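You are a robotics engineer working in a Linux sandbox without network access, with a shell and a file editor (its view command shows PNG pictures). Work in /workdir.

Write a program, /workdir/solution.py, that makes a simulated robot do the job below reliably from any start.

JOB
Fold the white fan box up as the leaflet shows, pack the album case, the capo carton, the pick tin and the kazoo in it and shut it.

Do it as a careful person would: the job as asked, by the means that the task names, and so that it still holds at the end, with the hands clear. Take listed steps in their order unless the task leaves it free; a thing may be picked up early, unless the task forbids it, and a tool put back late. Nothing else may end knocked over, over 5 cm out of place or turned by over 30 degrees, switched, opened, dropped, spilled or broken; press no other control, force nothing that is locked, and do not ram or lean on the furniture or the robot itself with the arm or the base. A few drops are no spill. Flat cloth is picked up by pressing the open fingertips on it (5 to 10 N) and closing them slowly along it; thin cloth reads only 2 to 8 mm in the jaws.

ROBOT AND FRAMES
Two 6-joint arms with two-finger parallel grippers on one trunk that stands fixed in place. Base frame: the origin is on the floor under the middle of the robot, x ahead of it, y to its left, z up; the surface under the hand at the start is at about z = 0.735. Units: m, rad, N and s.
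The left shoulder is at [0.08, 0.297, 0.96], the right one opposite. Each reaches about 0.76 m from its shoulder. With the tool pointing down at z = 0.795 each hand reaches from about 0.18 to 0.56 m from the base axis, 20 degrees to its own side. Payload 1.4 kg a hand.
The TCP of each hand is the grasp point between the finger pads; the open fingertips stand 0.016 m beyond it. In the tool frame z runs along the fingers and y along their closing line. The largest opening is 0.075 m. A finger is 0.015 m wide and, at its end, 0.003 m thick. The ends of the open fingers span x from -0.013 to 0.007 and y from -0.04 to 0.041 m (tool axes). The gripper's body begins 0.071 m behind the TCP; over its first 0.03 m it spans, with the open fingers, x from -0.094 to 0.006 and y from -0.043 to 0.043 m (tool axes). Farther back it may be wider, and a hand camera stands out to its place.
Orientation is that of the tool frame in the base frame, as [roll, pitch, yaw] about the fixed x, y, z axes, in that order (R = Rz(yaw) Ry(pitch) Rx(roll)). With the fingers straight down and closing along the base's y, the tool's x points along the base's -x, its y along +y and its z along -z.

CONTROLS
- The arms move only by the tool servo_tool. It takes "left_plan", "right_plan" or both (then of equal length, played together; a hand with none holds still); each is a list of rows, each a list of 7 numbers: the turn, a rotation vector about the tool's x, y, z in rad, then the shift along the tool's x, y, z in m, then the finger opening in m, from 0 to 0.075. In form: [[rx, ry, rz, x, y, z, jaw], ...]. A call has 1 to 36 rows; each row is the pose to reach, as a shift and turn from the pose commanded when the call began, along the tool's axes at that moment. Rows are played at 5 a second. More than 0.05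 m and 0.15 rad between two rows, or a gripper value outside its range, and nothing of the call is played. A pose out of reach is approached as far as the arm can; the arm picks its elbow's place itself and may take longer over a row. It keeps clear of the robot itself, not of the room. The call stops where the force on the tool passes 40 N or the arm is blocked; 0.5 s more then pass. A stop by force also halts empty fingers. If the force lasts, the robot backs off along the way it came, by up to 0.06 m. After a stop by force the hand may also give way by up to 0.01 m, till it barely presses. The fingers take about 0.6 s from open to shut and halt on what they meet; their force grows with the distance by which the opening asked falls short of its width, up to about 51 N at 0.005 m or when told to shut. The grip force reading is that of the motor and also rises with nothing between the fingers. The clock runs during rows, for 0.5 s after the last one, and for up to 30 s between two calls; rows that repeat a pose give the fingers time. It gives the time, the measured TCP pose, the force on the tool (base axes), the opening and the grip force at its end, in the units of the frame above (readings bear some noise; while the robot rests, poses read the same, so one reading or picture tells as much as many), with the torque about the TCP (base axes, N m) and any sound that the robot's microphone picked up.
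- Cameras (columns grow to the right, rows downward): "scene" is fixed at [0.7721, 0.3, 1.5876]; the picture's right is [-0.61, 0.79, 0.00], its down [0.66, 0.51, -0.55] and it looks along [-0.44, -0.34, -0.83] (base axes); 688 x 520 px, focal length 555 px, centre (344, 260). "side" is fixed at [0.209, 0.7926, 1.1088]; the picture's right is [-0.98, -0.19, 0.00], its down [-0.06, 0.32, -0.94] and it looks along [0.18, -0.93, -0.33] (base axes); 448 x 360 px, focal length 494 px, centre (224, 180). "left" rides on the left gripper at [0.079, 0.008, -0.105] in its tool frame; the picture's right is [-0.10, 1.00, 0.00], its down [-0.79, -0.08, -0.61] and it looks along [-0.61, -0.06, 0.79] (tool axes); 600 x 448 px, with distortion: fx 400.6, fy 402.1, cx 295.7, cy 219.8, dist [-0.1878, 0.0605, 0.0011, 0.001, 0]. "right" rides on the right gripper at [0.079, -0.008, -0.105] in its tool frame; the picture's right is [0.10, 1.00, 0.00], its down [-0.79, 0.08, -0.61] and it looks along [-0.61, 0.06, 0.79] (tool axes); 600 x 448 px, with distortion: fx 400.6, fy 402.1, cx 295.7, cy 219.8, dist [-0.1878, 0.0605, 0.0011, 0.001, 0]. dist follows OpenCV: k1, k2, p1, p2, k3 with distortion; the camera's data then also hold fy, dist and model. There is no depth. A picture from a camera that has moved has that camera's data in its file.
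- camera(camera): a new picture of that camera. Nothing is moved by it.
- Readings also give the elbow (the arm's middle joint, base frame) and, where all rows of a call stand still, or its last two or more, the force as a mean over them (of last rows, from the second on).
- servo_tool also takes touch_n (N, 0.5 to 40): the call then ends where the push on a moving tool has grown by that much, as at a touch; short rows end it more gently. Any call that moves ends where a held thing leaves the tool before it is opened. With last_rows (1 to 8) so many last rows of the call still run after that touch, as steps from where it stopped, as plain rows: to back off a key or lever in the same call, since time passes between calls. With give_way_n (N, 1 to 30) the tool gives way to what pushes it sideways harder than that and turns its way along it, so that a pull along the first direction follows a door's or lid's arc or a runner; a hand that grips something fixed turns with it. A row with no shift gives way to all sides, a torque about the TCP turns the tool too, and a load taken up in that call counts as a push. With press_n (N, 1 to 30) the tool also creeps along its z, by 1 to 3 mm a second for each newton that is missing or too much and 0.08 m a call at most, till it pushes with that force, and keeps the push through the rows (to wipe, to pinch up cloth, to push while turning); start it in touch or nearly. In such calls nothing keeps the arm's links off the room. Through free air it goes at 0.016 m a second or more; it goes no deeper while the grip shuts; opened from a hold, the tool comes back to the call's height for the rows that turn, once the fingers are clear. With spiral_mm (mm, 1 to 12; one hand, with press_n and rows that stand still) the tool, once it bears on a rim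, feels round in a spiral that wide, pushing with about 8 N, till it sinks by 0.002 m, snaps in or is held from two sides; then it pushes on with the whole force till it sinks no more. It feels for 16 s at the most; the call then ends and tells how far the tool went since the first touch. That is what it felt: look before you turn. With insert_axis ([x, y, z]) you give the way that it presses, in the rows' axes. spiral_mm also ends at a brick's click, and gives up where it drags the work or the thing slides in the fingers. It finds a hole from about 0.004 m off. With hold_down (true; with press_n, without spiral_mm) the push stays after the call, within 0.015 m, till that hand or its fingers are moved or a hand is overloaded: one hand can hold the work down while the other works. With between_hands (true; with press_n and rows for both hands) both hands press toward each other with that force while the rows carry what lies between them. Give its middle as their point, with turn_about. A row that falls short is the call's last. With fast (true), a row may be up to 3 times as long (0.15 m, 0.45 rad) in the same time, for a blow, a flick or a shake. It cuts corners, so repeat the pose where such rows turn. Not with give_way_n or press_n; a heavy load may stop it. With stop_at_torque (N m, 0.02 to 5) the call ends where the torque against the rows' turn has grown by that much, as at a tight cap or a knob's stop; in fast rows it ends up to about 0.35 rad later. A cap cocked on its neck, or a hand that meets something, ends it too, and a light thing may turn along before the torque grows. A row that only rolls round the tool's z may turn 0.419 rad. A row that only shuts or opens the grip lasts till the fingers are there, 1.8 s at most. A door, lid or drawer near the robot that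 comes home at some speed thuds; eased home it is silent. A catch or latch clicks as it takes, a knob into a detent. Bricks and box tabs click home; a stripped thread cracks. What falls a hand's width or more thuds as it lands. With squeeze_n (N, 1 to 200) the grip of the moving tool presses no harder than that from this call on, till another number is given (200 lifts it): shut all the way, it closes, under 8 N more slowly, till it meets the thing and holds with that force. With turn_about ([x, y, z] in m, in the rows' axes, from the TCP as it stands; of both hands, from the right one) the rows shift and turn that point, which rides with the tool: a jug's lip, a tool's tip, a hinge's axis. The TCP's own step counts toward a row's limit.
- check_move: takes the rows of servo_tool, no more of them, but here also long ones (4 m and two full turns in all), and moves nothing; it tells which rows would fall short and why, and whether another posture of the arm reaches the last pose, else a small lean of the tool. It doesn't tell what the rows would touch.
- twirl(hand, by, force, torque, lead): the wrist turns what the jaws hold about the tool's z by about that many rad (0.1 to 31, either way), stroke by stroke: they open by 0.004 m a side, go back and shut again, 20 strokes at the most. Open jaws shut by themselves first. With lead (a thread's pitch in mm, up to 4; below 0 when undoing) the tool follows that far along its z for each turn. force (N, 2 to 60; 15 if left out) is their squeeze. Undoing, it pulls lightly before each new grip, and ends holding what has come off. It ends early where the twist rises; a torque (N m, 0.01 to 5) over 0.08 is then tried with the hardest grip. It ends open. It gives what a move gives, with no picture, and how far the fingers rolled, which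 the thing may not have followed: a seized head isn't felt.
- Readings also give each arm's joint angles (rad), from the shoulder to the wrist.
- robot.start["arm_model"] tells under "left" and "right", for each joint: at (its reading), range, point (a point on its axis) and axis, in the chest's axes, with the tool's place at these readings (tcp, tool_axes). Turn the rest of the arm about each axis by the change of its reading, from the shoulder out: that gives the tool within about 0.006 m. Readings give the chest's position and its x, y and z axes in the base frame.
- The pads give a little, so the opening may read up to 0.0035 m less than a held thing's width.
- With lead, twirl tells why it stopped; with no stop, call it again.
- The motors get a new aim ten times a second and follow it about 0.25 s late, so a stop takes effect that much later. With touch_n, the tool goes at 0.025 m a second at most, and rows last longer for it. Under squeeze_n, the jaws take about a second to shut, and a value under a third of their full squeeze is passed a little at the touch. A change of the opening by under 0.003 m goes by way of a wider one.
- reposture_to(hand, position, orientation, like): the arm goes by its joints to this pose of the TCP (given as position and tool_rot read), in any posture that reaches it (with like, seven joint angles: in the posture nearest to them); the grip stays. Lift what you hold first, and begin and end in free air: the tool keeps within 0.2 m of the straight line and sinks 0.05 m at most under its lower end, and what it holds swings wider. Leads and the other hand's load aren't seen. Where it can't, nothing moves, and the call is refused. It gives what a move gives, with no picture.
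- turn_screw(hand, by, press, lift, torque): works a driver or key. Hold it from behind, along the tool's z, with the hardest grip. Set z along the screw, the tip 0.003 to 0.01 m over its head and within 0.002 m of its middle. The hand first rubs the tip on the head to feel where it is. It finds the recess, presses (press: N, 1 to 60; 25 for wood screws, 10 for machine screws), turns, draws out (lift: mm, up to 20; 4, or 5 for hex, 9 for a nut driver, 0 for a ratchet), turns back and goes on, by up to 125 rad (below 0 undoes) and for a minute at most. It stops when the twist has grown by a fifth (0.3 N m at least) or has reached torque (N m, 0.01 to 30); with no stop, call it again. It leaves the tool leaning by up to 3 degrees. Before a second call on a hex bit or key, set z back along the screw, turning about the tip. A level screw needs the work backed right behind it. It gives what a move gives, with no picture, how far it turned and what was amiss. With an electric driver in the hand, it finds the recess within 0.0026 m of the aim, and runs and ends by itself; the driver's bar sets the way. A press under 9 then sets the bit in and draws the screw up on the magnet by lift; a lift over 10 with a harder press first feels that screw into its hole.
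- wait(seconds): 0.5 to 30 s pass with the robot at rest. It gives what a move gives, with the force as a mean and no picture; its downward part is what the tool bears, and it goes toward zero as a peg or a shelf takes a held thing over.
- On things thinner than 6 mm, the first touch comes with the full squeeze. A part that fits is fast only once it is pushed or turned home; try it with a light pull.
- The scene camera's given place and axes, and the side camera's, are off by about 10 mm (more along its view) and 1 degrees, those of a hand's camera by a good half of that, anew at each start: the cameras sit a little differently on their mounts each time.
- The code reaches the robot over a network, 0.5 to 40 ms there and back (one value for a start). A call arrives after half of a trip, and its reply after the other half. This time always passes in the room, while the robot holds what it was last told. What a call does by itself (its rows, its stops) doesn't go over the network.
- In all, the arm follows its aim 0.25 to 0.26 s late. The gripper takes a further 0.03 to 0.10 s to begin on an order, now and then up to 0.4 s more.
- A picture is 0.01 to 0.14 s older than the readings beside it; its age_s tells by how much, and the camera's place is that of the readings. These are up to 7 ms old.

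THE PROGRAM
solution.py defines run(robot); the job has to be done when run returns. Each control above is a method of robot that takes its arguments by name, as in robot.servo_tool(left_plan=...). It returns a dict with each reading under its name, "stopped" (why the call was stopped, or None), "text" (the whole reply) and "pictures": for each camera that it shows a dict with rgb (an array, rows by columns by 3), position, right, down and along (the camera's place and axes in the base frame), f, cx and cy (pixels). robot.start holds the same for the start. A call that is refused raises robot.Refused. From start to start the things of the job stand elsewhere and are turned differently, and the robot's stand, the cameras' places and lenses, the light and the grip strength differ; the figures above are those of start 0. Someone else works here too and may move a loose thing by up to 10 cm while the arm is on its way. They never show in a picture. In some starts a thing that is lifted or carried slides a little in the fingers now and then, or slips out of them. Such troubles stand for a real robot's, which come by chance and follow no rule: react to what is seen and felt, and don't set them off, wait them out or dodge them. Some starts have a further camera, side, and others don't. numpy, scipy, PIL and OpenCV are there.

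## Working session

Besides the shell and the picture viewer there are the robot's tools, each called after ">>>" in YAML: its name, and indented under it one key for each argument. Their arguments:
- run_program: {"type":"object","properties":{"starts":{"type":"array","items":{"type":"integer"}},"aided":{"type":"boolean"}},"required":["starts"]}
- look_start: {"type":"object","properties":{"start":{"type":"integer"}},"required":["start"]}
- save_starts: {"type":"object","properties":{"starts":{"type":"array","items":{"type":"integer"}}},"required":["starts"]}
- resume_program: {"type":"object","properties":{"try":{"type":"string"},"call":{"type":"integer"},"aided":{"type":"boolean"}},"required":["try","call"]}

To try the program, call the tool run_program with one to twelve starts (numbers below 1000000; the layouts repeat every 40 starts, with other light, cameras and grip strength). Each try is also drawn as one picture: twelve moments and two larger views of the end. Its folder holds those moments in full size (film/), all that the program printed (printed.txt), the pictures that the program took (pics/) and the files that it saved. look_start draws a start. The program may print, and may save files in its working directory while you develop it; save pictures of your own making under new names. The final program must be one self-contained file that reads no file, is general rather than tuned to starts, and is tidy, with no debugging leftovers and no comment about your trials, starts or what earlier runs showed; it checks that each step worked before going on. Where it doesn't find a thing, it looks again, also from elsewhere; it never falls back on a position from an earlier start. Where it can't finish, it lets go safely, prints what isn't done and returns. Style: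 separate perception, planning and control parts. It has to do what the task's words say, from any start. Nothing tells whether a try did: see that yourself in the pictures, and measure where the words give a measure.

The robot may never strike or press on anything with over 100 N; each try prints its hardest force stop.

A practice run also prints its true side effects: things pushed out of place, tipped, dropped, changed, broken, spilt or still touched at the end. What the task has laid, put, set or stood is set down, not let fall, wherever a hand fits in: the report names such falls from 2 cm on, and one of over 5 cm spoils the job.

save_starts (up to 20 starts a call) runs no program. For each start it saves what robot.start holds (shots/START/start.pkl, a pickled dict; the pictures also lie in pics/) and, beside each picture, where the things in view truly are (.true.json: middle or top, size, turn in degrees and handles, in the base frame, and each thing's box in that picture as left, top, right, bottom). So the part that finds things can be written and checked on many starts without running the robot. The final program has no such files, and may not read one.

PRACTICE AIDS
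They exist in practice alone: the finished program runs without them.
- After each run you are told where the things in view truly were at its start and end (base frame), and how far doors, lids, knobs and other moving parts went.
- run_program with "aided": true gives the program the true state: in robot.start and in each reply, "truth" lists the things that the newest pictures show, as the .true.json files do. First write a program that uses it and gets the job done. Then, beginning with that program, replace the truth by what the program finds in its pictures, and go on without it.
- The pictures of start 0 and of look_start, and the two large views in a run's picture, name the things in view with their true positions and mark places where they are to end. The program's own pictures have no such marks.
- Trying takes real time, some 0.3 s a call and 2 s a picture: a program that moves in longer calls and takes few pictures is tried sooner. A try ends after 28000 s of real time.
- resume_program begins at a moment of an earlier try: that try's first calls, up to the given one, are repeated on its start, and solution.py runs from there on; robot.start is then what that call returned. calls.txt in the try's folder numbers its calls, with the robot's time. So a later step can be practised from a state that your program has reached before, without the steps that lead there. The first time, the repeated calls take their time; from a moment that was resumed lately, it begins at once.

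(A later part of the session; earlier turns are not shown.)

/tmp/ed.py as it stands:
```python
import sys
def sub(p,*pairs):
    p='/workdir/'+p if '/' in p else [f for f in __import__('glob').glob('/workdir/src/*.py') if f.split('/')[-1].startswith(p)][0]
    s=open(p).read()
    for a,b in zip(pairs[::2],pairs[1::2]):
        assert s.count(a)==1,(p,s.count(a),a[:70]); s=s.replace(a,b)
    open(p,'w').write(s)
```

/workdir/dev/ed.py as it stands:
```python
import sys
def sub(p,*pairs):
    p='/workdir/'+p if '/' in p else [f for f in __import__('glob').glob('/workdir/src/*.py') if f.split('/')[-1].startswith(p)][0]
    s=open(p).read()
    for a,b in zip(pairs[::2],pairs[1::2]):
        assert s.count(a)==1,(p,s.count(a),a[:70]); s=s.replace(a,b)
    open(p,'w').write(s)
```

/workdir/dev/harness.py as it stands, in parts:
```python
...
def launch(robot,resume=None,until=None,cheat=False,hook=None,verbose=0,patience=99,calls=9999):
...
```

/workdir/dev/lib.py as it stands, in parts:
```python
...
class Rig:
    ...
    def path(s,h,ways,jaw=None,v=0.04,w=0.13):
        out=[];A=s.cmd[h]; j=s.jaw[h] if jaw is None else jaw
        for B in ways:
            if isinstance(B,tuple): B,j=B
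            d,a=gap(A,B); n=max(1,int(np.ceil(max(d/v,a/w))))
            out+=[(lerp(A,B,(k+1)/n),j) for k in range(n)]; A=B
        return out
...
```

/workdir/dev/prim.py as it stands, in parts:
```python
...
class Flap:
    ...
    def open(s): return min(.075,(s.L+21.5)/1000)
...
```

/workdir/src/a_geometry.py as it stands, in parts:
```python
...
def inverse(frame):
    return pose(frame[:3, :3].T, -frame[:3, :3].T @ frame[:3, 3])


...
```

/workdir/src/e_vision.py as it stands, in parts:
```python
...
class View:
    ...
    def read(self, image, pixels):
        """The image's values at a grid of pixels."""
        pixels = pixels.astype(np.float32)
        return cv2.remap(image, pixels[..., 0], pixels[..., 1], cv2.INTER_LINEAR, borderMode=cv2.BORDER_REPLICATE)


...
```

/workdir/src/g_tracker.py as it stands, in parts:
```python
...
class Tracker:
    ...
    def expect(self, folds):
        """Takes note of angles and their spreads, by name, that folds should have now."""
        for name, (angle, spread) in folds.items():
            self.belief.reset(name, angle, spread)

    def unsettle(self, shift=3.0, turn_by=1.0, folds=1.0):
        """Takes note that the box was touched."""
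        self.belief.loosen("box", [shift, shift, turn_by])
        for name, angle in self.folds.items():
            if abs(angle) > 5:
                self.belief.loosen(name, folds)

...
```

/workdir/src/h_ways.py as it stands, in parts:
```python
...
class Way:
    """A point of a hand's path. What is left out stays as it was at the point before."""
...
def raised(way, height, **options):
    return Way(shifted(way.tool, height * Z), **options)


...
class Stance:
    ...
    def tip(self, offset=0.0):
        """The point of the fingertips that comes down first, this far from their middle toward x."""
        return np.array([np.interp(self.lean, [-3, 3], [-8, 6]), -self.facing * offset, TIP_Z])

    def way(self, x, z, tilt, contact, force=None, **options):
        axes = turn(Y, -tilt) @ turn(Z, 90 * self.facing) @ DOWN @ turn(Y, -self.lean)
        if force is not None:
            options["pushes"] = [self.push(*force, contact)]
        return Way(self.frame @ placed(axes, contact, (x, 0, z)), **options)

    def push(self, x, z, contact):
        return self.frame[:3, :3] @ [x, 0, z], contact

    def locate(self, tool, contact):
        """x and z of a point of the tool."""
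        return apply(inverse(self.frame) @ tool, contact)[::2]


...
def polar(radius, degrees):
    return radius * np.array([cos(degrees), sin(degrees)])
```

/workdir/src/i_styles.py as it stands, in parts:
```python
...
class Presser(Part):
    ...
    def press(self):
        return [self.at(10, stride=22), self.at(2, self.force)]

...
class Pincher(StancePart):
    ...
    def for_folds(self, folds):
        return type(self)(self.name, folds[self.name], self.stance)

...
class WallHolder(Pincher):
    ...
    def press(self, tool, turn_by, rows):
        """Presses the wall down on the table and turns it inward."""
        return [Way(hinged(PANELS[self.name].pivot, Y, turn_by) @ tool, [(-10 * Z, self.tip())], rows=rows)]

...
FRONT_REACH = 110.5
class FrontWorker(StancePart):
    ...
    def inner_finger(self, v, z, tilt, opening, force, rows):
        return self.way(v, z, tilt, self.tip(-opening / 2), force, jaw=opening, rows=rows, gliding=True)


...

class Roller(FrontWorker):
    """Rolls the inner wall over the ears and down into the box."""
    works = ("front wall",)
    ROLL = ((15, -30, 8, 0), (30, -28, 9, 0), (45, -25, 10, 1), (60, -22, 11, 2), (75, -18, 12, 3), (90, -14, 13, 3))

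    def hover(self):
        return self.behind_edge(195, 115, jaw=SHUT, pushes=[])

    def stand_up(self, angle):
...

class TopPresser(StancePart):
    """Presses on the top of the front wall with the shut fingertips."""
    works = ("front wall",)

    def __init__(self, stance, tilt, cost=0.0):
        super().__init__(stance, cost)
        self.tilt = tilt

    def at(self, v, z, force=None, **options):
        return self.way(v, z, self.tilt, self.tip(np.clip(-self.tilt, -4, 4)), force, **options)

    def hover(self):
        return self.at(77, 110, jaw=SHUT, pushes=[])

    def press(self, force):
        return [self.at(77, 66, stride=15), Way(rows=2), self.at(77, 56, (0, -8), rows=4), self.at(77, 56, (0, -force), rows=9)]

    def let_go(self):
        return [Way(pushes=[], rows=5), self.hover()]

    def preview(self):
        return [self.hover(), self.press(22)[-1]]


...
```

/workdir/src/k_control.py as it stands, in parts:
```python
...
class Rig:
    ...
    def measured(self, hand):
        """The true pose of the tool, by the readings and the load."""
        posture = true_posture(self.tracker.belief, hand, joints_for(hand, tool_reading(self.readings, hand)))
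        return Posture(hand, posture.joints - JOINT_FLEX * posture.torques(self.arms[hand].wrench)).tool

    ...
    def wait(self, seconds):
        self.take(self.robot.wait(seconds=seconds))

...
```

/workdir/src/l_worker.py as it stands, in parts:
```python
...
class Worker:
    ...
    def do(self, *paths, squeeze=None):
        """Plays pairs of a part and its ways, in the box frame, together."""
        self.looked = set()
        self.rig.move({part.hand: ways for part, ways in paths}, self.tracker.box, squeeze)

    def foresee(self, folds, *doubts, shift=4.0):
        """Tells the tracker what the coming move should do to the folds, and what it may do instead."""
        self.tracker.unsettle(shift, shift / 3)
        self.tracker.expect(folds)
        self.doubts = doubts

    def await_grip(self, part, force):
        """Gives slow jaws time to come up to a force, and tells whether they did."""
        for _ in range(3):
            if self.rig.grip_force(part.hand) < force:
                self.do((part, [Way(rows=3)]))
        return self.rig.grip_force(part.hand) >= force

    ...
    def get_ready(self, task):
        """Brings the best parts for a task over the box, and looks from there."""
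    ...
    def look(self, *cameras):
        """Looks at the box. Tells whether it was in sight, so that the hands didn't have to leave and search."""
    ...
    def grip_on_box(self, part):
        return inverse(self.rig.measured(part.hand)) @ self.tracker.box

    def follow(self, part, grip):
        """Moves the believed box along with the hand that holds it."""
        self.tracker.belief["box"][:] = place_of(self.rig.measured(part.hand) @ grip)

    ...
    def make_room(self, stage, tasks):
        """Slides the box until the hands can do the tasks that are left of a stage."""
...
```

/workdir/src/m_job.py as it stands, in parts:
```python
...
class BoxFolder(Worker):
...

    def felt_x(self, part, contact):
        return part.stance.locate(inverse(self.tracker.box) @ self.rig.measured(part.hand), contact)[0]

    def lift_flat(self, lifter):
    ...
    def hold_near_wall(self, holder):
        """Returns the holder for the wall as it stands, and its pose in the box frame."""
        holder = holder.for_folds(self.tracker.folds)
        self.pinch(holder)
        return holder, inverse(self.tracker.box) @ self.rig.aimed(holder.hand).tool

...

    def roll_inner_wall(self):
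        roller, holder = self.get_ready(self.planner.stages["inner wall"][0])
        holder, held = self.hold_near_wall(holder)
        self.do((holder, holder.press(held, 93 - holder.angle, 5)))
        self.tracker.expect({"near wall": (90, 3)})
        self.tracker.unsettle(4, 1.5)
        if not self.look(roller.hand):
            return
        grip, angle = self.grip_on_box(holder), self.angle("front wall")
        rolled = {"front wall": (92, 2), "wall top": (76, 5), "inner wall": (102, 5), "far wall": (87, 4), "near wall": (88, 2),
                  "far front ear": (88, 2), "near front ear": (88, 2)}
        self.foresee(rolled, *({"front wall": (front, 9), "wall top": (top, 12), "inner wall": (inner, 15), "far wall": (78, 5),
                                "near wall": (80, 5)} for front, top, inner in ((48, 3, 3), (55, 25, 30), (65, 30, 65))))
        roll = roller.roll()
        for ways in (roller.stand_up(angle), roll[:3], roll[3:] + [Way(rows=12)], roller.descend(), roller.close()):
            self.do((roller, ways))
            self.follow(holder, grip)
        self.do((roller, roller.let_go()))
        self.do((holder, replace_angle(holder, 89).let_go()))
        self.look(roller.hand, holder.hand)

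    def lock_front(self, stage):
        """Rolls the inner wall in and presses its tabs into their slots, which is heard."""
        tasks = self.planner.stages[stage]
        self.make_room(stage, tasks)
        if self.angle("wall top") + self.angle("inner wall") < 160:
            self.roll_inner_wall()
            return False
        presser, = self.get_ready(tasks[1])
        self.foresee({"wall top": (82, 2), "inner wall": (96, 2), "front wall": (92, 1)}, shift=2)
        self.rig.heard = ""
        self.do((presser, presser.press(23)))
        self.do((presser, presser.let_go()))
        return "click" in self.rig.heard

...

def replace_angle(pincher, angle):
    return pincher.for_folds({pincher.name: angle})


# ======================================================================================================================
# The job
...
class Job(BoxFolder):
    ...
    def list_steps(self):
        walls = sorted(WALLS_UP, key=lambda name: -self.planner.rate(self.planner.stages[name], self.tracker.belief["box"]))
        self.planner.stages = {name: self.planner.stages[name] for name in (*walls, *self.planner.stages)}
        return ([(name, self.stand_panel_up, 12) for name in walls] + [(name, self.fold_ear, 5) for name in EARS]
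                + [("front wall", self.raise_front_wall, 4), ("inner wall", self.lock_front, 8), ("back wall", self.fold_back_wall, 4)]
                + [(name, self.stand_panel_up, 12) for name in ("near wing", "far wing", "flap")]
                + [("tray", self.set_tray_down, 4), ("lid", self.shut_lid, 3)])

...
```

```bash
cd /workdir; cat runs/063_start0/trace.txt | head -60; cat src/j_planner.py
```

```text
from g_tracker import *
from i_styles import *
# ======================================================================================================================
# Planning: which hand does a step in which style, where the box must be for it, and how the hands get there
# ======================================================================================================================

AMPLE = 25.0       # mm of margin beyond which more is of no use
PLACES = grid(np.arange(270, 571, 25), np.arange(-345, -19, 25), np.arange(-40, 31, 10))
PARKED = {hand: pose(DOWN, (270, 390 * SIDE[hand], 1000)) for hand in HANDS}

EARS = ("near back ear", "far back ear", "far front ear", "near front ear")
EARS_IN = {**WALLS_UP, **dict.fromkeys(EARS, 84)}
FRONT_UP = {**EARS_IN, "front wall": 45, "wall top": 3, "inner wall": 3}
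TRAY = {"far wall": 89, "near wall": 89, "front wall": 92, "wall top": 82, "inner wall": 96, **dict.fromkeys(EARS, 87)}
TILTED = {**TRAY, "base": 34}
WINGS_UP = {"far wing": 90, "near wing": 90, "flap": 66}
OPEN_BOX = {**TRAY, **WINGS_UP, "back wall": 34}


@dataclass
class Task:
    """A step with the state of the folds at it. A team has a list of parts to choose from for each hand in it."""
    name: str
    folds: dict
    teams: list


def folding_task(kind, name, folds):
    alongs = {"wall": (-20, 25, -50), "wing": (-220,), "flap": (-10, 30, -40)}[name.split()[-1]]
    lean_cost = {Lifter: 0.5, Bender: 0.15, Overfolder: 0.5}[kind]
    parts = [kind(name, Stance(hand, crease_frame(name, along, folds), facing, lean), lean_cost * abs(lean) + order)
             for hand in HANDS for order, along in enumerate(alongs) for facing in (-1, 1) for lean in (0, 10, 20, -10)]
    return Task(f"{kind.__name__} {name}", folds, [[parts]])


def pressers(hand, spots, force, away):
    """Parts that hold the box down, with the hand leaning away along v from the other one."""
    return [Presser(hand, spot, pointing(yaw, lean_u, -away * lean_v), force, 0.05 * lean_u + 0.03 * abs(yaw))
            for spot in spots for yaw in (0, -30 * away) for lean_u in (5, 20) for lean_v in (20, 35)]


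def ear_task(name):
    teams = []
    for hand, spots, away in (("right", ((-20, 180), (40, 180)), 1), ("left", ((0, -150), (0, -220)), -1)):
        sweepers = [Sweeper(hand, name, pointing(yaw, lean_u, lean_v))
                    for yaw, lean_u, lean_v in grid(range(-135, 136, 45), (-10, 0, 12, 24), away * np.array([-12, 0, 12, 24]))]
        teams.append([sorted(sweepers, key=lambda part: part.cost)[:45], pressers(OTHER[hand], spots, 12, away)])
    return Task("Sweeper " + name, WALLS_UP, teams)


def wall_holders(folds):
    frame = crease_frame("near wall", -40, folds)
    return [WallHolder("near wall", folds["near wall"], Stance("right", frame, -1, lean), 0.2 * abs(lean - 33))
            for lean in (33, 25, 40)]


def front_stances(spots, leans=(18, 10, 26, 34)):
    """Stances of the left hand at the front wall, with their costs."""
    return [(lengthwise("left", u, lean), 0.3 * abs(lean - leans[0]) + 0.05 * abs(u - spots[0]))
            for u in spots for lean in leans]


def pinching_task(folds):
    pinchers = [Pincher(name, folds[name], Stance(hand, crease_frame(name, along, folds), facing, lean), 0.1 * abs(lean))
                for name in PANEL_REACH if 60 < folds.get(name, 0) < 100 and name != "flap"
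                for along in ((-25, 25) if "wall" in name else (-220,))
                for hand in HANDS for facing in (-1, 1) for lean in (0, 15, 30, -15)]
    return Task("Pincher", folds, [[pinchers]])


def dragging_task(folds):
    spots = [(u, v) for u, v in ((0, -40), (-35, -40), (0, -110)) if folds["base"] < 5 and folds["back wall"] < 5]
    return Task("Dragger", folds, [[[Presser(hand, spot, pointing(yaw, lean), 10, 0.1 * lean - 0.1 * spot[0])
                                     for hand in HANDS for spot in spots for yaw in (-90, 0, 90) for lean in (0, 20, 35)]]])


def looking_task(hand, yaw, lean_u, lean_v, v, height, folds):
    parts = [Looker(hand, (u, v + more_v), pointing(yaw + more_yaw, lean_u + 10 * more_lean, lean_v - 8 * SIDE[hand] * more_lean),
                    height + more_height, abs(u) / 25 + abs(more_v) / 20 + 2 * more_lean + more_height / 20 + abs(more_yaw) / 10)
             for u, more_v, more_lean, more_height, more_yaw in grid((-60, 0, 60), (-80, 0, 80), (0, 2), (0, 70), (-30, 0, 30))]
    return Task("look", folds, [[parts]])


def make_tasks():
    """The tasks of each stage of the job."""
    stages = {}
    for name in WALLS_UP:
        stages[name] = [folding_task(kind, name, {}) for kind in (Lifter, Bender)]
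    for name in EARS:
        stages[name] = [ear_task(name)]
    stages["front wall"] = [Task("Scooper", EARS_IN, [
        [[Scooper(*stance) for stance in front_stances((10, -15))], wall_holders(EARS_IN)]])]
    stages["inner wall"] = [
        Task("Roller", FRONT_UP, [[[Roller(*stance) for stance in front_stances((10, -10))], wall_holders(FRONT_UP)]]),
        Task("TopPresser", TRAY, [[[TopPresser(stance, tilt, cost + 0.3 * abs(tilt))
                                    for stance, cost in front_stances((0,)) for tilt in (0, -12)]]])]
    back_holders = [Presser("right", (u, -112), pointing(yaw, lean_u, 33), 13, 0.1 * abs(lean_u - 15))
                    for u in (-5, 30) for yaw in (0, 25) for lean_u in (5, 15, 25)]
    stages["back wall"] = [Task("Tilter", TRAY, [[[Tilter(*stance) for stance in front_stances((-40, -10))], back_holders]])]
    for name in ("near wing", "far wing", "flap"):
        kinds = (Lifter, Bender, Overfolder) if "wing" in name else (Lifter, Bender)
        stages[name] = [folding_task(kind, name, {**TILTED, **WINGS_UP}) for kind in kinds]
    stages["tray"] = [Task("Leveller", {**TILTED, **WINGS_UP}, [[[Leveller(*stance) for stance in front_stances((-30, 0))]]])]
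    lid_pushers = [LidPusher(lengthwise("right", 5, lean), 0.3 * abs(lean - 20)) for lean in (20, 10, 30)]
    stages["lid"] = [Task("Tucker", OPEN_BOX, [[[Tucker(stance, -45, cost) for stance, cost in front_stances((0,))], lid_pushers]])]
    return stages


def hand_points(opening):
    return np.vstack([finger_points(opening, -1)[:4], finger_points(opening, 1)[:4],
                      *(corners(*block) for block in hand_blocks(opening))])


def gap_to_card(tools, jaws, card):
    """For each tool pose in the box frame, the gap from the gripper, above its fingers, to the card and the table."""
    gaps = []
    for tool, jaw in zip(tools, jaws):
        local, blocks = within(tool, card), hand_blocks(jaw)
        gaps.append(min(min(block_distance(local, *block).min(), apply(tool, corners(*block))[:, 2].min() - CARD)
                        for block in blocks))
    return np.array(gaps)


class Planner:
    def __init__(self, tracker):
        self.tracker, self.room = tracker, None
        self.stages = make_tasks()
        self.previews, self.maps = {}, {}

    def preview(self, task, part):
        """A part's poses, wrenches and openings, and its gap to the parts of the box that it has to leave alone."""
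        if part not in self.previews:
            tools, wrenches, jaws = path_points(part.preview())
            self.previews[part] = tools, wrenches, jaws, gap_to_card(tools, jaws, card_points(task.folds, part.works)).min()
        return self.previews[part]

    def postures(self, task, part, frames):
        """A part's true and commanded postures for each of an array of box frames."""
        tools, wrenches, _, _ = self.preview(task, part)
        posture = Posture(part.hand, joints_for(part.hand, frames[:, None] @ tools))
        torques = posture.torques(turned_wrench(frames, wrenches))
        errors = self.tracker.belief[part.hand + " joints"]
        return posture, Posture(part.hand, posture.joints - errors + torques * JOINT_GIVE), torques

    def margins(self, task, part, frames):
        """By how many mm, up to AMPLE, a part keeps within all limits, for each of an array of box frames."""
        tools, _, jaws, gap = self.preview(task, part)
        readings = joints_for(part.hand, frames[:, None] @ tools) - self.tracker.belief[part.hand + " joints"]
        margins = np.minimum(reach_margin(readings).min(1), min(AMPLE, 3 * (gap - 3)))
        for point in part.footing:
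            margins = np.minimum(margins, apply(frames, point)[:, 0] - self.room.edge)
        hopeful = margins > -15
        if hopeful.any():
            posture, commanded, torques = self.postures(task, part, frames[hopeful])
            points = apply(posture.tool, np.array([hand_points(jaw) for jaw in jaws]))
            margins[hopeful] = np.min([
                margins[hopeful], reach_margin(commanded.joints).min(1) + 5,
                np.minimum(body_distance(posture.tool), body_distance(commanded.tool)).min(1) - 10,
                (3000 - np.abs(torques[..., 3:]).max((1, 2))) / 30, 1.5 * (self.room.clearance(points).min((1, 2)) - 4)], 0)
        return margins

    @staticmethod
    def worth(margins, cost):
        """Styles are told apart by their cost only where there is room for that."""
        return np.where(margins > 0, margins * AMPLE / (AMPLE + cost), margins)

    def room_margins(self, folds, frames):
        """The same for the box itself, which has to lie on the table, clear of everything."""
        points = apply(frames, card_points(folds)[::2])
        balance = apply(frames, np.array([(0, 20, 0), (0, -170, 0)]))[..., 0].min(1) - self.room.edge - 20
        return np.min([2 * self.room.clearance(points).min(1), block_distance(points, *MOUNTING_PLATE).min(1),
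                       balance, np.full(len(frames), AMPLE)], 0)

    def hopes(self, task):
        """For each of PLACES, a task's worth if the arms were never in each other's way."""
        if task.name not in self.maps:
            frames = on_table(PLACES)
            worths = self.room_margins(task.folds, frames)
            free = worths > 0
            teams = [np.min([np.max([self.worth(self.margins(task, part, frames[free]), part.cost) for part in parts], 0)
                             for parts in team], 0) for team in task.teams]
            worths[free] = np.minimum(worths[free], np.max(teams, 0))
            self.maps[task.name] = worths
        return self.maps[task.name]

    def gap_between(self, task, parts, frame):
        """The least gap between the arms while they play two parts together."""
        both = [self.postures(task, part, frame[None])[:2] for part in parts]
        count = max(posture.joints.shape[1] for posture, _ in both)
        moments = [np.vstack([one.joints[0, np.minimum(np.arange(count), one.joints.shape[1] - 1)] for one in postures])
                   for postures in both]
        return arm_distance(*(Posture(part.hand, joints) for part, joints in zip(parts, moments))).min()

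    def choose(self, task, frames, extra_cost=lambda part: 0.0):
        """The worth of the best parts for a task that is done at each of these box frames, and those parts."""
        options = []
        for team in task.teams:
            ranks = [sorted(((self.worth(self.margins(task, part, frames).min(), part.cost + extra_cost(part)), part)
                             for part in parts), key=lambda rank: -rank[0])[:12] for parts in team]
            options += [(min(worths), sum(worths), parts) for worths, parts in (zip(*c) for c in itertools.product(*ranks))]
        best = (-np.inf, ())
        for worth, _, parts in sorted(options, key=lambda option: option[:2], reverse=True)[:60]:
            if worth <= best[0]:
                break
            if len(parts) == 2:
                worth = min(worth, 2 * (self.gap_between(task, parts, frames[0]) - 12))
            best = max(best, (worth, parts), key=lambda option: option[0])
        return best

    def rate(self, tasks, place):
        return min(self.choose(task, on_table([place]))[0] for task in tasks)

    def best_place(self, tasks, later, folds):
        """The worth and the place of the box, folded as it is, that is best for tasks and good for the later stages."""
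        worths = np.min([self.room_margins(folds, on_table(PLACES))] + [self.hopes(task) for task in tasks], 0)
        if not pinching_task(folds).teams[0][0]:
            turns = np.abs(PLACES[:, 2] - self.tracker.belief["box"][2])
            worths[turns > turns.min() + 1] = -np.inf
        gains, lasting = -0.005 * np.linalg.norm((PLACES - self.tracker.belief["box"]) * [1, 1, 4], axis=1), worths
        for stage in later:
            lasting = np.min([lasting] + [self.hopes(task) for task in stage], 0)
            gains += 0.2 * np.clip(lasting, 0, 15)
        best = (-np.inf, -np.inf, None)
        for index in np.argsort(-(worths + gains))[:12]:
            if worths[index] + gains[index] <= best[0]:
                break
            worth = min(worths[index], self.rate(tasks, PLACES[index]))
            best = max(best, (worth + gains[index], worth, PLACES[index]), key=lambda option: option[0])
        return best[1:]

    def plan_carry(self, goal, folds, extra_cost):
        """The part that slides the box farthest toward the goal, and the places on its way."""
        start = self.tracker.belief["box"]
        pinching, dragging = (pinching_task(folds), goal - start), (dragging_task(folds), (goal - start) * [1, 1, 0])
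        for (task, step), share in ((pinching, 1), (pinching, 0.7), (dragging, 1), (pinching, 0.4), (dragging, 0.5), (pinching, 0.2)):
            places = np.linspace(start, start + share * step, 5)
            worth, parts = self.choose(task, on_table(places), extra_cost)
            if worth > 2 and length(step) > 8:
                return parts[0], places
        return None, None

    def route(self, posture, goal, other, opening):
        """The least gap and the poses of a way by the joints that bows up as far as needed to keep clear."""
        end = joints_for(posture.hand, goal)
        count = 2 + int(np.abs(end - posture.joints).max() / 0.1)
        shares = np.linspace(0, 1, count + 1)[:, None]
        card = apply(self.tracker.box, card_points(self.tracker.folds))
        blade = ((-40, -opening / 2 - 10, -54), (6, opening / 2 + 10, TIP_Z))
        best = (-np.inf, None)
        for bow in (0, 0.08, 0.18, 0.3, 0.5):
            joints = posture.joints + shares * (end - posture.joints)
            joints[:, 1:3] -= bow * np.minimum(1, 4 * np.minimum(shares, 1 - shares)) * [0.6, 0.6]
            way = Posture(posture.hand, joints)
            points, local = apply(way.tool, hand_points(opening)), within(way.tool, card)
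            gaps = np.array([
                body_distance(way.tool), arm_distance(way, other), self.room.clearance(points).min(1),
                points[..., 2].min(1) - TABLE_Z - 25, reach_margin(joints) + 25,
                np.min([block_distance(local, *block).min(1) for block in hand_blocks(opening) + [blade]], 0)])
            gap = (gaps - np.minimum(gaps[:, [0, -1]].min(1) - 2, 30)[:, None]).min()
            if gap > best[0] + 2:
                best = (gap, way.tool[1:])
            if gap >= 0:
                break
        return bestcat: runs/063_start0/trace.txt: No such file or directory
```

```bash
cd /workdir
PYTHONPATH=dev python - <<'EOF'
from ed import sub
import re
s=open('src/i_styles.py').read()
a=s.index('class Roller(FrontWorker):'); b=s.index('class TopPresser(')
new='''class Creaser(FrontWorker):
    """Bends the crease of the wall top well over, with the jaws as a fork. Only then will the tabs drop into their slots."""
    works = ("front wall",)
    FORK, HINGE = 26, 134.5

    def astride(self, angle, radius, **options):
        return self.way(*(polar(radius, angle) + [END_CREASE, 1.5]), angle - 90, self.tip(), **options)

    def hover(self, angle=45):
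        return self.astride(angle, FRONT_REACH + 30, jaw=45, pushes=[])

    def press_flat(self, angle):
        ways = [self.hover(angle), Way(rows=2), self.astride(angle, 44, stride=18), Way(jaw=self.FORK, rows=3)]
        for share in (0.75, 0.5, 0.25, 0):
            point = polar(44, share * angle) + polar(1.5, share * angle + 90) + [END_CREASE, 1]
            ways.append(self.inner_finger(*point, share * (angle - 90), self.FORK, (0, 9 * share - 9), 4))
        return ways + [self.inner_finger(self.HINGE - 4, 2, 12, 16, (0, -9), 4)]

    def pinched(self, tilt, **options):
        return self.way(*(polar(6, 90 + tilt) + [self.HINGE, 1.2]), tilt, self.tip(), **options)

    def pinch(self):
        return [self.way(self.HINGE - 1, 3, 15, self.tip(), (0, -7), jaw=0, rows=8)]

    def bend(self):
        return [self.pinched(24, pushes=[self.push(4, 0, self.tip()), self.push(-4, -6, self.tip() - 40 * Z)], rows=4)]

    def let_go(self):
        return [self.pinched(-15, force=(0, -3)), Way(jaw=45, rows=3), self.way(self.HINGE + 12, 110, -15, self.tip(), pushes=[])]

    def preview(self):
        return [self.hover(), *self.press_flat(45)[2::3], replace(self.bend()[0], jaw=3), self.let_go()[-1]]


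class Roller(FrontWorker):
    """Rolls the inner wall over the ears and down into the box."""
    works = ("front wall",)
    OPENING = 60

    def on_inner_wall(self, front, top, inner, gap=0.0, push=3.2, **options):
        heading = front + top + inner
        point = polar(53, front) + polar(7, front + top) + polar(32, heading) + polar(1.5 + gap, heading - 90)
        return self.way(*(point + [END_CREASE + 3, 1.5]), -30, self.tip(-self.OPENING / 2), polar(push, heading + 90), **options)

    def hover(self):
        return raised(self.on_inner_wall(30, 55, 5, 20, 0), 45, jaw=self.OPENING, pushes=[])

    def stand_up(self, front, top, inner):
        return [self.on_inner_wall(front, top, inner, 16, 0, stride=20), Way(rows=2)] + [
            self.on_inner_wall(angle, 62, inner + 4, rows=3) for angle in np.linspace(front + 5, 90, 6)]

    def outer_finger(self, z, tilt, opening, force, rows=4):
        """With the outer finger against the front wall, the opening tells where the inner one presses."""
        return self.way(END_CREASE + 2.5, z, tilt, self.tip(opening / 2), force, jaw=opening, rows=rows, gliding=True)

    def ease(self):
        return [self.outer_finger(44, -30, 48, (-4, -3), 5), Way(rows=2)]

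    def press_in(self, force):
        return [self.outer_finger(42, -15, 45, (-4, 1 - force)), Way(rows=1), self.outer_finger(38, 0, 44, (-4, -force)), Way(rows=3)]

    def descend(self):
        return [self.outer_finger(24, 0, 41, (-3, -8)), self.outer_finger(15, 0, 34, (-3, -5)), self.outer_finger(14, 0, 24, (-2, -3))]

    def seat(self):
        """Nudges the inner wall on, a little farther each time, so that the tabs come to rest over their slots."""
        ways = [self.way(END_CREASE - 3.5, 13, 0, self.tip(), (0, -3), jaw=15, rows=5, gliding=True)]
        for opening in (11.3, 10.5, 9.7, 9):
            ways += [Way(jaw=opening, rows=7), Way(jaw=opening + 3.2, rows=4)]
        return ways

    def let_go(self):
        return [Way(jaw=30, pushes=[], rows=3), self.way(END_CREASE - 3.5, 90, 0, self.tip())]

    def preview(self):
        return [self.hover(), *self.stand_up(25, 55, 5)[::7], self.press_in(10)[2], self.descend()[-1], self.let_go()[-1]]


'''
open('src/i_styles.py','w').write(s[:a]+new+s[b:])
sub('j_','''    stages["inner wall"] = [
        Task("Roller", FRONT_UP,''','''    stages["wall top"] = [Task("Creaser", FRONT_UP, [
        [[Creaser(*stance) for stance in front_stances((0, -15))], wall_holders(FRONT_UP)]])]
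    stages["inner wall"] = [
        Task("Roller", FRONT_UP,''')
s=open('src/m_job.py').read()
a=s.index('    def roll_inner_wall(self):'); b=s.index('    def lock_front(')
new='''    def crease_wall_top(self, stage):
        self.make_room(stage, self.planner.stages[stage])
        creaser, holder = self.get_ready(self.planner.stages[stage][0])
        holder, held = self.hold_near_wall(holder)
        self.do((holder, holder.press(held, 3, 4)))
        if not self.look(creaser.hand):
            return False
        grip, angle = self.grip_on_box(holder), self.angle("front wall")
        self.foresee({"front wall": (28, 8), "wall top": (58, 7), "inner wall": (5, 5)},
                     {"front wall": (28, 8), "wall top": (5, 5), "inner wall": (45, 15)},
                     {"front wall": (28, 8), "wall top": (15, 12), "inner wall": (5, 5)})
        self.do((creaser, creaser.press_flat(angle)))
        self.do((creaser, creaser.pinch()), squeeze=30)
        self.await_grip(creaser, 15)
        self.do((creaser, creaser.bend()), squeeze=40)
        self.rig.wait(8)
        self.follow(holder, grip)
        self.do((creaser, creaser.let_go()), squeeze=FULL_SQUEEZE)
        self.do((holder, holder.let_go()))
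        self.look(creaser.hand, holder.hand)
        return self.angle("wall top") > 42

    def roll_inner_wall(self):
        roller, holder = self.get_ready(self.planner.stages["inner wall"][0])
        holder, held = self.hold_near_wall(holder)
        self.do((holder, holder.press(held, 93 - holder.angle, 5)))
        self.tracker.expect({"near wall": (90, 3)})
        self.tracker.unsettle(4, 1.5)
        if not self.look(roller.hand):
            return
        grip, angles = self.grip_on_box(holder), [self.angle(name) for name in ("front wall", "wall top", "inner wall")]
        rolled = {"front wall": (91, 2), "wall top": (76, 5), "inner wall": (102, 5), "far wall": (87, 4), "near wall": (88, 2),
                  "far front ear": (88, 2), "near front ear": (88, 2)}
        self.foresee(rolled, *({"front wall": (48, 9), "wall top": (55, 8), "inner wall": (inner, 12), "far wall": (77, 4),
                                "near wall": (77, 4), "far front ear": (80, 4), "near front ear": (80, 4)} for inner in (5, 30, 60)))
        self.do((roller, roller.stand_up(*angles)))
        for force in (10, 12, 14, 16):
            self.follow(holder, grip)
            self.do((roller, roller.ease() + roller.press_in(force)))
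            if self.felt(roller, roller.tip(-22))[1] < 41:
                self.do((roller, roller.descend()))
                self.follow(holder, grip)
                self.do((holder, [Way(pushes=[], rows=2), Way(jaw=14, rows=3)]))
                self.do((roller, roller.seat()))
                break
        self.do((roller, roller.let_go()))
        self.do((holder, holder.for_folds({"near wall": 89}).let_go()))
        self.look(roller.hand, holder.hand)

'''
s=s[:a]+new+s[b:]
s=s.replace('''def replace_angle(pincher, angle):
    return pincher.for_folds({pincher.name: angle})


''','')
s=s.replace('''    def felt_x(self, part, contact):
        return part.stance.locate(inverse(self.tracker.box) @ self.rig.measured(part.hand), contact)[0]
''','''    def felt(self, part, contact):
        """Where a point of a hand is in the plane of its stance."""
        return part.stance.locate(inverse(self.tracker.box) @ self.rig.measured(part.hand), contact)
''')
s=re.sub(r'self\.felt_x\((\w+), ((?:\w+\.outer\(width\))|outer)\)',r'self.felt(\1, \2)[0]',s)
s=s.replace('''[("front wall", self.raise_front_wall, 4), ("inner wall", self.lock_front, 8), ("back wall", self.fold_back_wall, 4)]''','''[("front wall", self.raise_front_wall, 4), ("wall top", self.crease_wall_top, 4)]
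                + [("inner wall", self.lock_front, 8), ("back wall", self.fold_back_wall, 4)]''')
open('src/m_job.py','w').write(s)
EOF
grep -n felt src/*.py; cat dev/lc.py
cat > solution.py <<'EOF'
import sys; sys.path.insert(0,'/workdir/dev')
import harness
def run(robot): harness.launch(robot,resume='/workdir/runs/063_start0/inner_wall.pkl',patience=1,until='back wall')
EOF
```

```text
src/i_styles.py:59:        """The same for a crease that was felt to lie farther out."""
src/m_job.py:29:    def felt(self, part, contact):
src/m_job.py:37:            if self.felt(lifter, outer)[0] > lifter.reach - 1.5:
src/m_job.py:39:        self.do((lifter, lifter.take_flat_edge(self.felt(lifter, outer)[0])), squeeze=lifter.SQUEEZE)
src/m_job.py:43:            lifter = lifter.moved(self.felt(lifter, lifter.outer(width))[0] - lifter.reach)
src/m_job.py:68:            folder = folder.moved(self.felt(folder, folder.outer(width))[0] - 1.5)
src/m_job.py:163:            if self.felt(roller, roller.tip(-22))[1] < 41:
"""lc.py run from to : calls with truth; fingertip (reading-corrected, no flex) in the true box frame"""
import sys,pickle; sys.path[:0]=['/workdir/src','/workdir/dev']
from m_job import *
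from harness import SH
np.set_printoptions(precision=0,suppress=True,linewidth=220)
L=pickle.load(open(f'/workdir/runs/{sys.argv[1]}/log.pkl','rb')); last={}; lp={}
for c in L['calls']:
    tb,tf=c['truth']; r=c['r']; ch={n:a for n,a in tf.items() if abs(a-last.get(n,0))>1.5}; last.update(ch)
    if not int(sys.argv[2])<=c['n']<=int(sys.argv[3]) or c['name']=='camera': continue
    b=first_belief(); b.mean[:]=c['belief']; s=''
    for h in HANDS:
        t=true_posture(b,h,joints_for(h,tool_reading(r,h))).tool; tip=apply(inverse(c['box'])@t,TIP_Z*Z); aim=apply(inverse(c['box'])@c['aim'][h],TIP_Z*Z)
        k=(tuple(aim.round()),round(r[h+'_width'],3),tuple((tip/3).round()))
        if k!=lp.get(h): s+=f" {h[0].upper()} tip{tip} aim{aim} F{np.array(r[h+'_contact_force'])@c['box'][:3,:3]} w{r[h+'_width']*1e3:.1f} g{r[h+'_grip_force']:.0f}"
        lp[h]=k
    print(c['n'],''.join(c['at']),'t%.0f'%r['time'],s,'|',tb,'e',(place_of(c['box'])-tb).round(1) if tb is not None else '',' '.join(f'{SH[n]}={a:.0f}' for n,a in ch.items()),r.get('stopped') or '')
```

>>> resume_program:
  try: "063_start0"
  call: 152
  aided: true

```text
start 0: the program ran to its end; ended at 578 s after 67 calls; force stops 0; side effects: none; picture: runs/078_start0/film.png
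truly, at the start (base frame, m): white fan box middle [0.335, -0.064, 0.736], turned -172.0 degrees; album case middle [0.357, 0.255, 0.754], turned -84.0 degrees; white fan box inside top [0.335, -0.066, 0.738], turned -172.0 degrees; capo carton middle [0.432, 0.265, 0.755], turned -81.0 degrees; pick tin middle [0.279, 0.245, 0.753], turned -87.0 degrees; kazoo middle [0.501, 0.274, 0.756], turned -86.0 degrees; white fan box right side middle [0.218, -0.081, 0.736], turned to 0.0 degrees (shut 90.0, open 0.0); white fan box front wall middle [0.32, 0.043, 0.736], turned to -0.0 degrees (shut 90.0, open 0.0); white fan box right front ear middle [0.203, 0.026, 0.736], turned to -0.0 degrees (shut 90.0, open 0.0); white fan box wall top middle [0.316, 0.073, 0.736], turned to -0.0 degrees (shut 90.0, open 0.0); white fan box inner wall middle [0.312, 0.102, 0.736], turned to 0.0 degrees (shut 90.0, open 0.0); white fan box right back ear middle [0.233, -0.187, 0.736], turned to 0.0 degrees (shut 90.0, open 0.0); white fan box back wall middle [0.35, -0.171, 0.736], turned to -0.0 degrees (shut 90.0, open 0.0); white fan box left side middle [0.452, -0.048, 0.736], turned to 0.0 degrees (shut 90.0, open 0.0); white fan box left front ear middle [0.437, 0.059, 0.736], turned to -0.0 degrees (shut 90.0, open 0.0); goods board middle [0.39, 0.259, 0.739], turned -82.0 degrees
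truly, at the end (base frame, m): white fan box middle [0.45, -0.238, 0.737], turned -176.0 degrees; album case middle [0.357, 0.255, 0.754], turned -84.0 degrees; white fan box inside top [0.45, -0.24, 0.738], turned -176.0 degrees; capo carton middle [0.432, 0.265, 0.755], turned -81.0 degrees; pick tin middle [0.279, 0.245, 0.753], turned -87.0 degrees; kazoo middle [0.501, 0.274, 0.756], turned -86.0 degrees; white fan box right back ear middle [0.386, -0.325, 0.769], turned to 82.3 degrees (shut 90.0, open 0.0); white fan box right lid wing middle [0.356, -0.459, 0.737], turned to 0.1 degrees (shut 90.0, open 0.0); white fan box right side middle [0.353, -0.244, 0.762], turned to 76.9 degrees (shut 90.0, open 0.0); goods board middle [0.39, 0.259, 0.739], turned -82.0 degrees; white fan box back wall middle [0.457, -0.347, 0.737], turned to -0.0 degrees (shut 90.0, open 0.0); white fan box lid middle [0.463, -0.449, 0.736], turned to 0.0 degrees (shut 90.0, open 0.0); white fan box right front ear middle [0.376, -0.16, 0.769], turned to 80.6 degrees (shut 90.0, open 0.0); white fan box left back ear middle [0.529, -0.315, 0.772], turned to 83.5 degrees (shut 90.0, open 0.0); white fan box lid flap middle [0.469, -0.548, 0.737], turned to 0.1 degrees (shut 90.0, open 0.0); white fan box inner wall middle [0.442, -0.109, 0.78], turned to 1.4 degrees (shut 90.0, open 0.0)
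truly, parts that move: white fan box right side turns from 90 (shut) to 0 (open) degrees: 0 at the start, 0 to 92.1 on the way, 76.9 at the end; white fan box front wall turns from 90 (shut) to 0 (open) degrees: -0 at the start, -0.1 to 44.9 on the way, 11.7 at the end; white fan box right front ear turns from 90 (shut) to 0 (open) degrees: -0 at the start, -0 to 86.9 on the way, 80.6 at the end; white fan box wall top turns from 90 (shut) to 0 (open) degrees: -0 at the start, -0 to 140.7 on the way, 83.4 at the end; white fan box inner wall turns from 90 (shut) to 0 (open) degrees: 0 at the start, 0 to 11.3 on the way, 1.4 at the end; white fan box right back ear turns from 90 (shut) to 0 (open) degrees: 0 at the start, 0 to 82.9 on the way, 82.3 at the end; white fan box back wall turns from 90 (shut) to 0 (open) degrees: -0 at the start, -0.3 to 0.1 on the way, -0 at the end; white fan box left side turns from 90 (shut) to 0 (open) degrees: 0 at the start, 0 to 68.6 on the way, 68.6 at the end
```

```bash
cd /workdir; R=$(ls runs | tail -1); cat runs/$R/trace.txt; python dev/lc.py $R 152 260 | cut -c1-250
```

```text
wall top @152 t422
 [156] l+r box [ 417 -142    5] e[-2.1  2.8  1. ] FW=46/45 FS=69/69 ffe=78/78 fbe=83/84 NS=76/77 nfe=84/81 nbe=82/83
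   Creaser-l(f-1 l18) WallHolder-r(f-1 l40)
 [159] l box [ 419 -143    5] e[-2.1  2.3  1.4] NS=76/80
 [167] l+r box [ 419 -141    5] e[-2.   4.1  1.4] FW=12/12 WT=57/62 IW=5/1
inner wall @167 t459
   Roller-l(f-1 l18) WallHolder-r(f-1 l40)
 [173] l box [ 420 -140    6] e[-1.9  3.9  1.9] FW=11/-0 NS=90/92
  [178] ['roll_inner_wall:167'] stopped in row 18 (left hand): the held thing left the tool; the commanded pose is now the measured one
  [179] ['roll_inner_wall:167'] stopped in row 12 (left hand): the held thing left the tool; the commanded pose is now the measured one
 [184] l+r LOST box [ 422 -141    6] e[-14.1  46.2   3. ] FW=91/12 WT=76/84 IW=102/1 FS=87/69 ffe=88/78 NS=88/77 nfe=88/80
 [187] sc+l+r LOST box [ 422 -141    6] e[-14.1  46.2   3. ] 
 [192] sc box [ 435 -186    4] e[-1.   1.4  1.2] FW=43/12 WT=50/84 IW=-6/1 FS=72/69 ffe=80/78 NS=76/77 nfe=82/80
   Roller-l(f-1 l34) WallHolder-r(f-1 l40)
 [199] l LOST box [ 434 -186    4] e[-1.9  1.3  0.4] FW=42/-0 NS=90/92
 [211] l+r LOST box [ 436 -186    4] e[-13.5  52.3   0.3] FW=91/12 WT=76/83 IW=102/1 FS=87/69 ffe=88/78 NS=88/77 nfe=88/81
 [214] sc+l+r LOST box [ 436 -186    4] e[-13.5  52.3   0.3] 
 [219] sc box [ 449 -236    4] e[-0.6  1.6  0.4] FW=43/12 WT=55/83 IW=4/1 FS=73/69 ffe=80/78 NS=76/77 nfe=79/81
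impatient
end @ 219
153 crease_wall_top:126 t425  L tip[ 19. 188.  81.] aim[ 20. 188.  83.] F[ 1. -1. -0.] w2.2 g0 R tip[-114.  -35.   92.] aim[-113.  -35.   93.] F[-0. -0. -0.] w45.1 g0 | [ 419. -145.    4.] e [-2.  3.  1.] FS=69 NS=77 ffe=78 fbe=84 nfe=81 nbe=83 FW=45
154 crease_wall_top:126 t427  L tip[-11. 183. 100.] aim[ -9. 182. 102.] F[ 1. -0.  0.] w45.1 g0 | [ 419. -145.    4.] e [-2.  3.  1.]  
157 hold_near_wall:103 t429  L tip[-12. 184. 100.] aim[-10. 183. 102.] F[ 1.  0. -1.] w45.1 g0 R tip[-95. -36.  22.] aim[-96. -35.  22.] F[-1.  0. -0.] w2.2 g51 | [ 421. -145.    4.] e [-4.  3.  1.]  
158 crease_wall_top:128 t431  R tip[-95. -38.  20.] aim[-95. -35.  22.] F[-1.  0. 12.] w2.2 g51 | [ 421. -145.    4.] e [-4.  3.  1.] NS=80 
160 crease_wall_top:135 t440  L tip[-14. 135.   1.] aim[ -9. 138.   5.] F[-1.  2.  9.] w16.2 g2 R tip[-97. -37.  20.] aim[-97. -34.  22.] F[-1.  1. 12.] w2.2 g51 | [ 421. -145.    4.] e [-2.  2.  1.] FW=-0 WT=79 IW=11 
161 crease_wall_top:136 t442  L tip[-15. 132.  -0.] aim[ -9. 133.   5.] F[-2.  2.  7.] w2.4 g31 | [ 421. -145.    4.] e [-2.  2.  1.] WT=98 IW=7 
162 crease_wall_top:138 t443  L tip[-15. 132.   0.] aim[ -9. 131.   8.] F[-2.  3.  5.] w2.4 g31 | [ 421. -145.    4.] e [-2.  2.  1.] WT=106 
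163 crease_wall_top:139 t452  | [ 421. -145.    4.] e [-2.  2.  1.]  
164 crease_wall_top:141 t456  L tip[-10. 145. 114.] aim[ -9. 147. 112.] F[ 0. -1. -1.] w44.8 g0 | [ 421. -145.    4.] e [-2.  3.  1.] FW=12 WT=62 IW=1 
165 crease_wall_top:142 t459  R tip[-114.  -36.   93.] aim[-115.  -35.   92.] F[ 1. -0. -1.] w45.1 g0 | [ 421. -145.    4.] e [-2.  3.  1.] NS=77 
168 roll_inner_wall:147 t461  L tip[ -4. 180.  97.] aim[ -4. 179.  99.] F[ 2. -1.  0.] w59.7 g0 R tip[-114.  -37.   93.] aim[-115.  -37.   92.] F[-0.  0. -0.] w45.1 g0 | [ 421. -145.    4.] e [-2.  4.  1.]  
171 hold_near_wall:103 t464  L tip[ -5. 181.  97.] aim[ -5. 179.  99.] F[ 1. -1.  0.] w59.7 g0 R tip[-97. -34.  22.] aim[-96. -35.  22.] F[-2.  0.  2.] w2.2 g51 | [ 422. -144.    4.] e [-2.  3.  2.]  
172 roll_inner_wall:149 t466  R tip[-92. -37.  20.] aim[-90. -35.  22.] F[-7.  0. 11.] w2.7 g51 | [ 422. -144.    4.] e [-2.  3.  2.] NS=92 FW=-0 
174 roll_inner_wall:159 t471  L tip[-9. 97. 38.] aim[-4. 76. 57.] F[-1.  4.  1.] w59.9 g1 R tip[-92. -37.  20.] aim[-91. -36.  22.] F[-6. -0.  9.] w2.7 g51 | [ 423. -144.    5.] e [-3.  4.  1.] WT=104 IW=5 
175 roll_inner_wall:162 t477  L tip[-13.  78.  23.] aim[-4. 62. 40.] F[-1.  6.  4.] w44.3 g3 R tip[-93. -38.  20.] aim[-92. -36.  22.] F[-4. -0. 12.] w2.4 g51 | [ 424. -144.    5.] e [-3.  4.  1.] ffe=82 WT=133 
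176 roll_inner_wall:164 t480  L tip[-11.  86.  21.] aim[-4. 72. 16.] F[-0.  2.  6.] w24.6 g2 | [ 424. -144.    5.] e [-3.  4.  1.] ffe=86 nfe=86 WT=139 
177 roll_inner_wall:166 t482  L tip[-4. 71. 22.] aim[-5. 73. 16.] F[1. 1. 3.] w24.3 g0 R tip[-93. -35.  21.] aim[-92. -35.  22.] F[-1. -0.  0.] w14.6 g0 | [ 432. -160.    4.] e [-10.  19.   2.] NS=80 
178 roll_inner_wall:167 t487  L tip[-2. 79. 35.] aim[-4. 78. 15.] F[0. 0. 1.] w14.0 g0 | [ 433. -163.    4.] e [-11.  22.   2.] ffe=78 nfe=81 FW=5 WT=126 IW=3 stopped in row 18 (left hand): the held thing left the tool; the commanded pose is now the 
179 roll_inner_wall:167 t490  L tip[-1. 87. 32.] aim[-4. 78. 15.] F[ 0. -0.  0.] w10.3 g1 R tip[-91. -35.  21.] aim[-92. -35.  22.] F[ 0.  0. -0.] w10.8 g1 | [ 435. -181.    3.] e [-13.  40.   3.] NS=82 FW=12 WT=87 stopped in row 12 (left hand): the 
180 roll_inner_wall:167 t494  L tip[-6. 84. 13.] aim[-4. 78. 15.] F[-1.  1. -1.] w12.4 g0 R tip[-93. -35.  21.] aim[-92. -35.  22.] F[-0.  0. -0.] w13.8 g0 | [ 436. -187.    3.] e [-14.  46.   3.] NS=78 WT=84 
181 roll_inner_wall:169 t496  L tip[-1. 80. 92.] aim[-4. 78. 92.] F[ 0. -0. -1.] w30.5 g0 | [ 436. -187.    3.] e [-14.  46.   3.]  
182 roll_inner_wall:170 t498  R tip[-94. -35.  96.] aim[-93. -35.  95.] F[-0. -1. -1.] w44.8 g0 | [ 436. -187.    3.] e [-14.  46.   3.]  
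188 roll_inner_wall:171 t504  L tip[-13.  78. 172.] aim[-14.  79. 170.] F[-2.  3. -1.] w55.4 g0 R tip[-94. -35.  96.] aim[-93. -36.  95.] F[ 1. -1. -0.] w44.8 g0 | [ 436. -187.    3.] e [-14.  46.   3.]  
189 roll_inner_wall:171 t508  R tip[-94. -61. 164.] aim[-94. -61. 166.] F[-1. -0. -1.] w69.7 g0 | [ 436. -187.    3.] e [-14.  46.   3.]  
190 roll_inner_wall:171 t512  L tip[-95. 544. 246.] aim[-96. 544. 249.] F[ 3. -0.  1.] w55.4 g0 | [ 436. -187.    3.] e [-14.  46.   3.]  
191 roll_inner_wall:171 t516  R tip[-175. -231.  249.] aim[-177. -232.  249.] F[ 1. -1.  1.] w69.7 g0 | [ 436. -187.    3.] e [-14.  46.   3.]  
193 roll_inner_wall:147 t520  L tip[-122.  586.  245.] aim[-123.  586.  249.] F[ 2. -1.  0.] w55.4 g0 R tip[-117.  -35.   92.] aim[-113.  -35.   93.] F[ 0. -1.  1.] w44.8 g0 | [ 436. -187.    3.] e [-1.  1.  1.]  
194 roll_inner_wall:147 t524  L tip[ -5. 181.  96.] aim[ -5. 180. 100.] F[0. 0. 1.] w60.5 g0 R tip[-117.  -35.   91.] aim[-113.  -35.   93.] F[ 1. -0.  0.] w44.8 g0 | [ 436. -187.    3.] e [-1.  1.  1.]  
197 hold_near_wall:103 t527  L tip[ -3. 181.  95.] aim[ -3. 180. 100.] F[ 1. -0.  1.] w60.5 g0 R tip[-95. -35.  21.] aim[-95. -35.  22.] F[-1. -1.  1.] w2.2 g51 | [ 436. -187.    3.] e [-2.  1.  1.] NS=80 
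198 roll_inner_wall:149 t529  L tip[ -3. 182.  95.] aim[ -3. 180. 100.] F[ 1. -1.  1.] w60.5 g0 R tip[-92. -36.  20.] aim[-90. -35.  22.] F[-5. -1.  9.] w2.4 g51 | [ 436. -187.    4.] e [-2.  1.  0.] NS=92 FW=-0 
202 roll_inner_wall:159 t534  L tip[-12.  91.  44.] aim[-5. 79. 62.] F[-0.  4.  1.] w60.5 g0 R tip[-93. -37.  19.] aim[-91. -36.  22.] F[-5. -2.  9.] w2.4 g51 | [ 437. -187.    4.] e [-2.  2.  0.] WT=118 
203 roll_inner_wall:162 t540  L tip[-14.  83.  19.] aim[-5. 62. 41.] F[-0.  7.  6.] w44.8 g3 R tip[-93. -38.  19.] aim[-91. -36.  22.] F[-6. -2. 10.] w2.4 g51 | [ 437. -187.    4.] e [-1.  2.  0.] ffe=82 WT=135 IW=4 
204 roll_inner_wall:164 t543  L tip[-12.  92.  20.] aim[-5. 72. 17.] F[-1. -0.  6.] w24.6 g3 | [ 438. -188.    4.] e [-2.  3.  0.] ffe=85 nfe=84 WT=140 
205 roll_inner_wall:166 t545  L tip[-3. 68. 22.] aim[-6. 73. 17.] F[ 0. -0. -0.] w24.0 g0 R tip[-92. -36.  21.] aim[-92. -35.  22.] F[-1.  1.  0.] w14.6 g0 | [ 450. -238.    3.] e [-14.  52.   1.] NS=77 ffe=78 nfe=81 FW=6 WT=92 IW=2 
206 roll_inner_wall:167 t553  L tip[-10.  80.   8.] aim[-5. 78. 16.] F[0. 1. 0.] w13.2 g0 | [ 450. -238.    4.] e [-14.  52.   0.] FW=7 WT=83 
207 roll_inner_wall:167 t556  L tip[-10.  81.   9.] aim[-5. 78. 16.] F[ 1. -1. -0.] w12.4 g0 R tip[-92. -36.  21.] aim[-92. -35.  22.] F[-1. -0. -1.] w14.3 g0 | [ 450. -237.    4.] e [-14.  51.   0.]  
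208 roll_inner_wall:169 t558  L tip[-6. 78. 93.] aim[-5. 78. 93.] F[ 1.  1. -1.] w30.5 g0 | [ 450. -238.    4.] e [-14.  52.   0.] FW=12 
209 roll_inner_wall:170 t560  R tip[-95. -35.  95.] aim[-93. -35.  95.] F[-0.  0. -2.] w45.4 g0 | [ 450. -238.    4.] e [-14.  52.   0.]  
215 roll_inner_wall:171 t566  L tip[-28.  78. 165.] aim[-28.  78. 166.] F[ 1. -1.  0.] w55.6 g0 R tip[-94. -35.  95.] aim[-94. -36.  95.] F[-0.  1. -1.] w45.4 g0 | [ 450. -238.    4.] e [-14.  52.   0.]  
216 roll_inner_wall:171 t570  R tip[-98. -61. 165.] aim[-95. -61. 166.] F[-0.  1. -1.] w70.5 g0 | [ 450. -238.    4.] e [-14.  52.   0.]  
217 roll_inner_wall:171 t574  L tip[-123.  586.  246.] aim[-123.  587.  249.] F[ 1. -0.  0.] w55.6 g0 | [ 450. -238.    4.] e [-14.  52.   0.]  
218 roll_inner_wall:171 t578  R tip[-181. -192.  248.] aim[-181. -191.  249.] F[ 0.  1. -1.] w70.5 g0 | [ 450. -238.    4.] e [-14.  52.   0.]  
```

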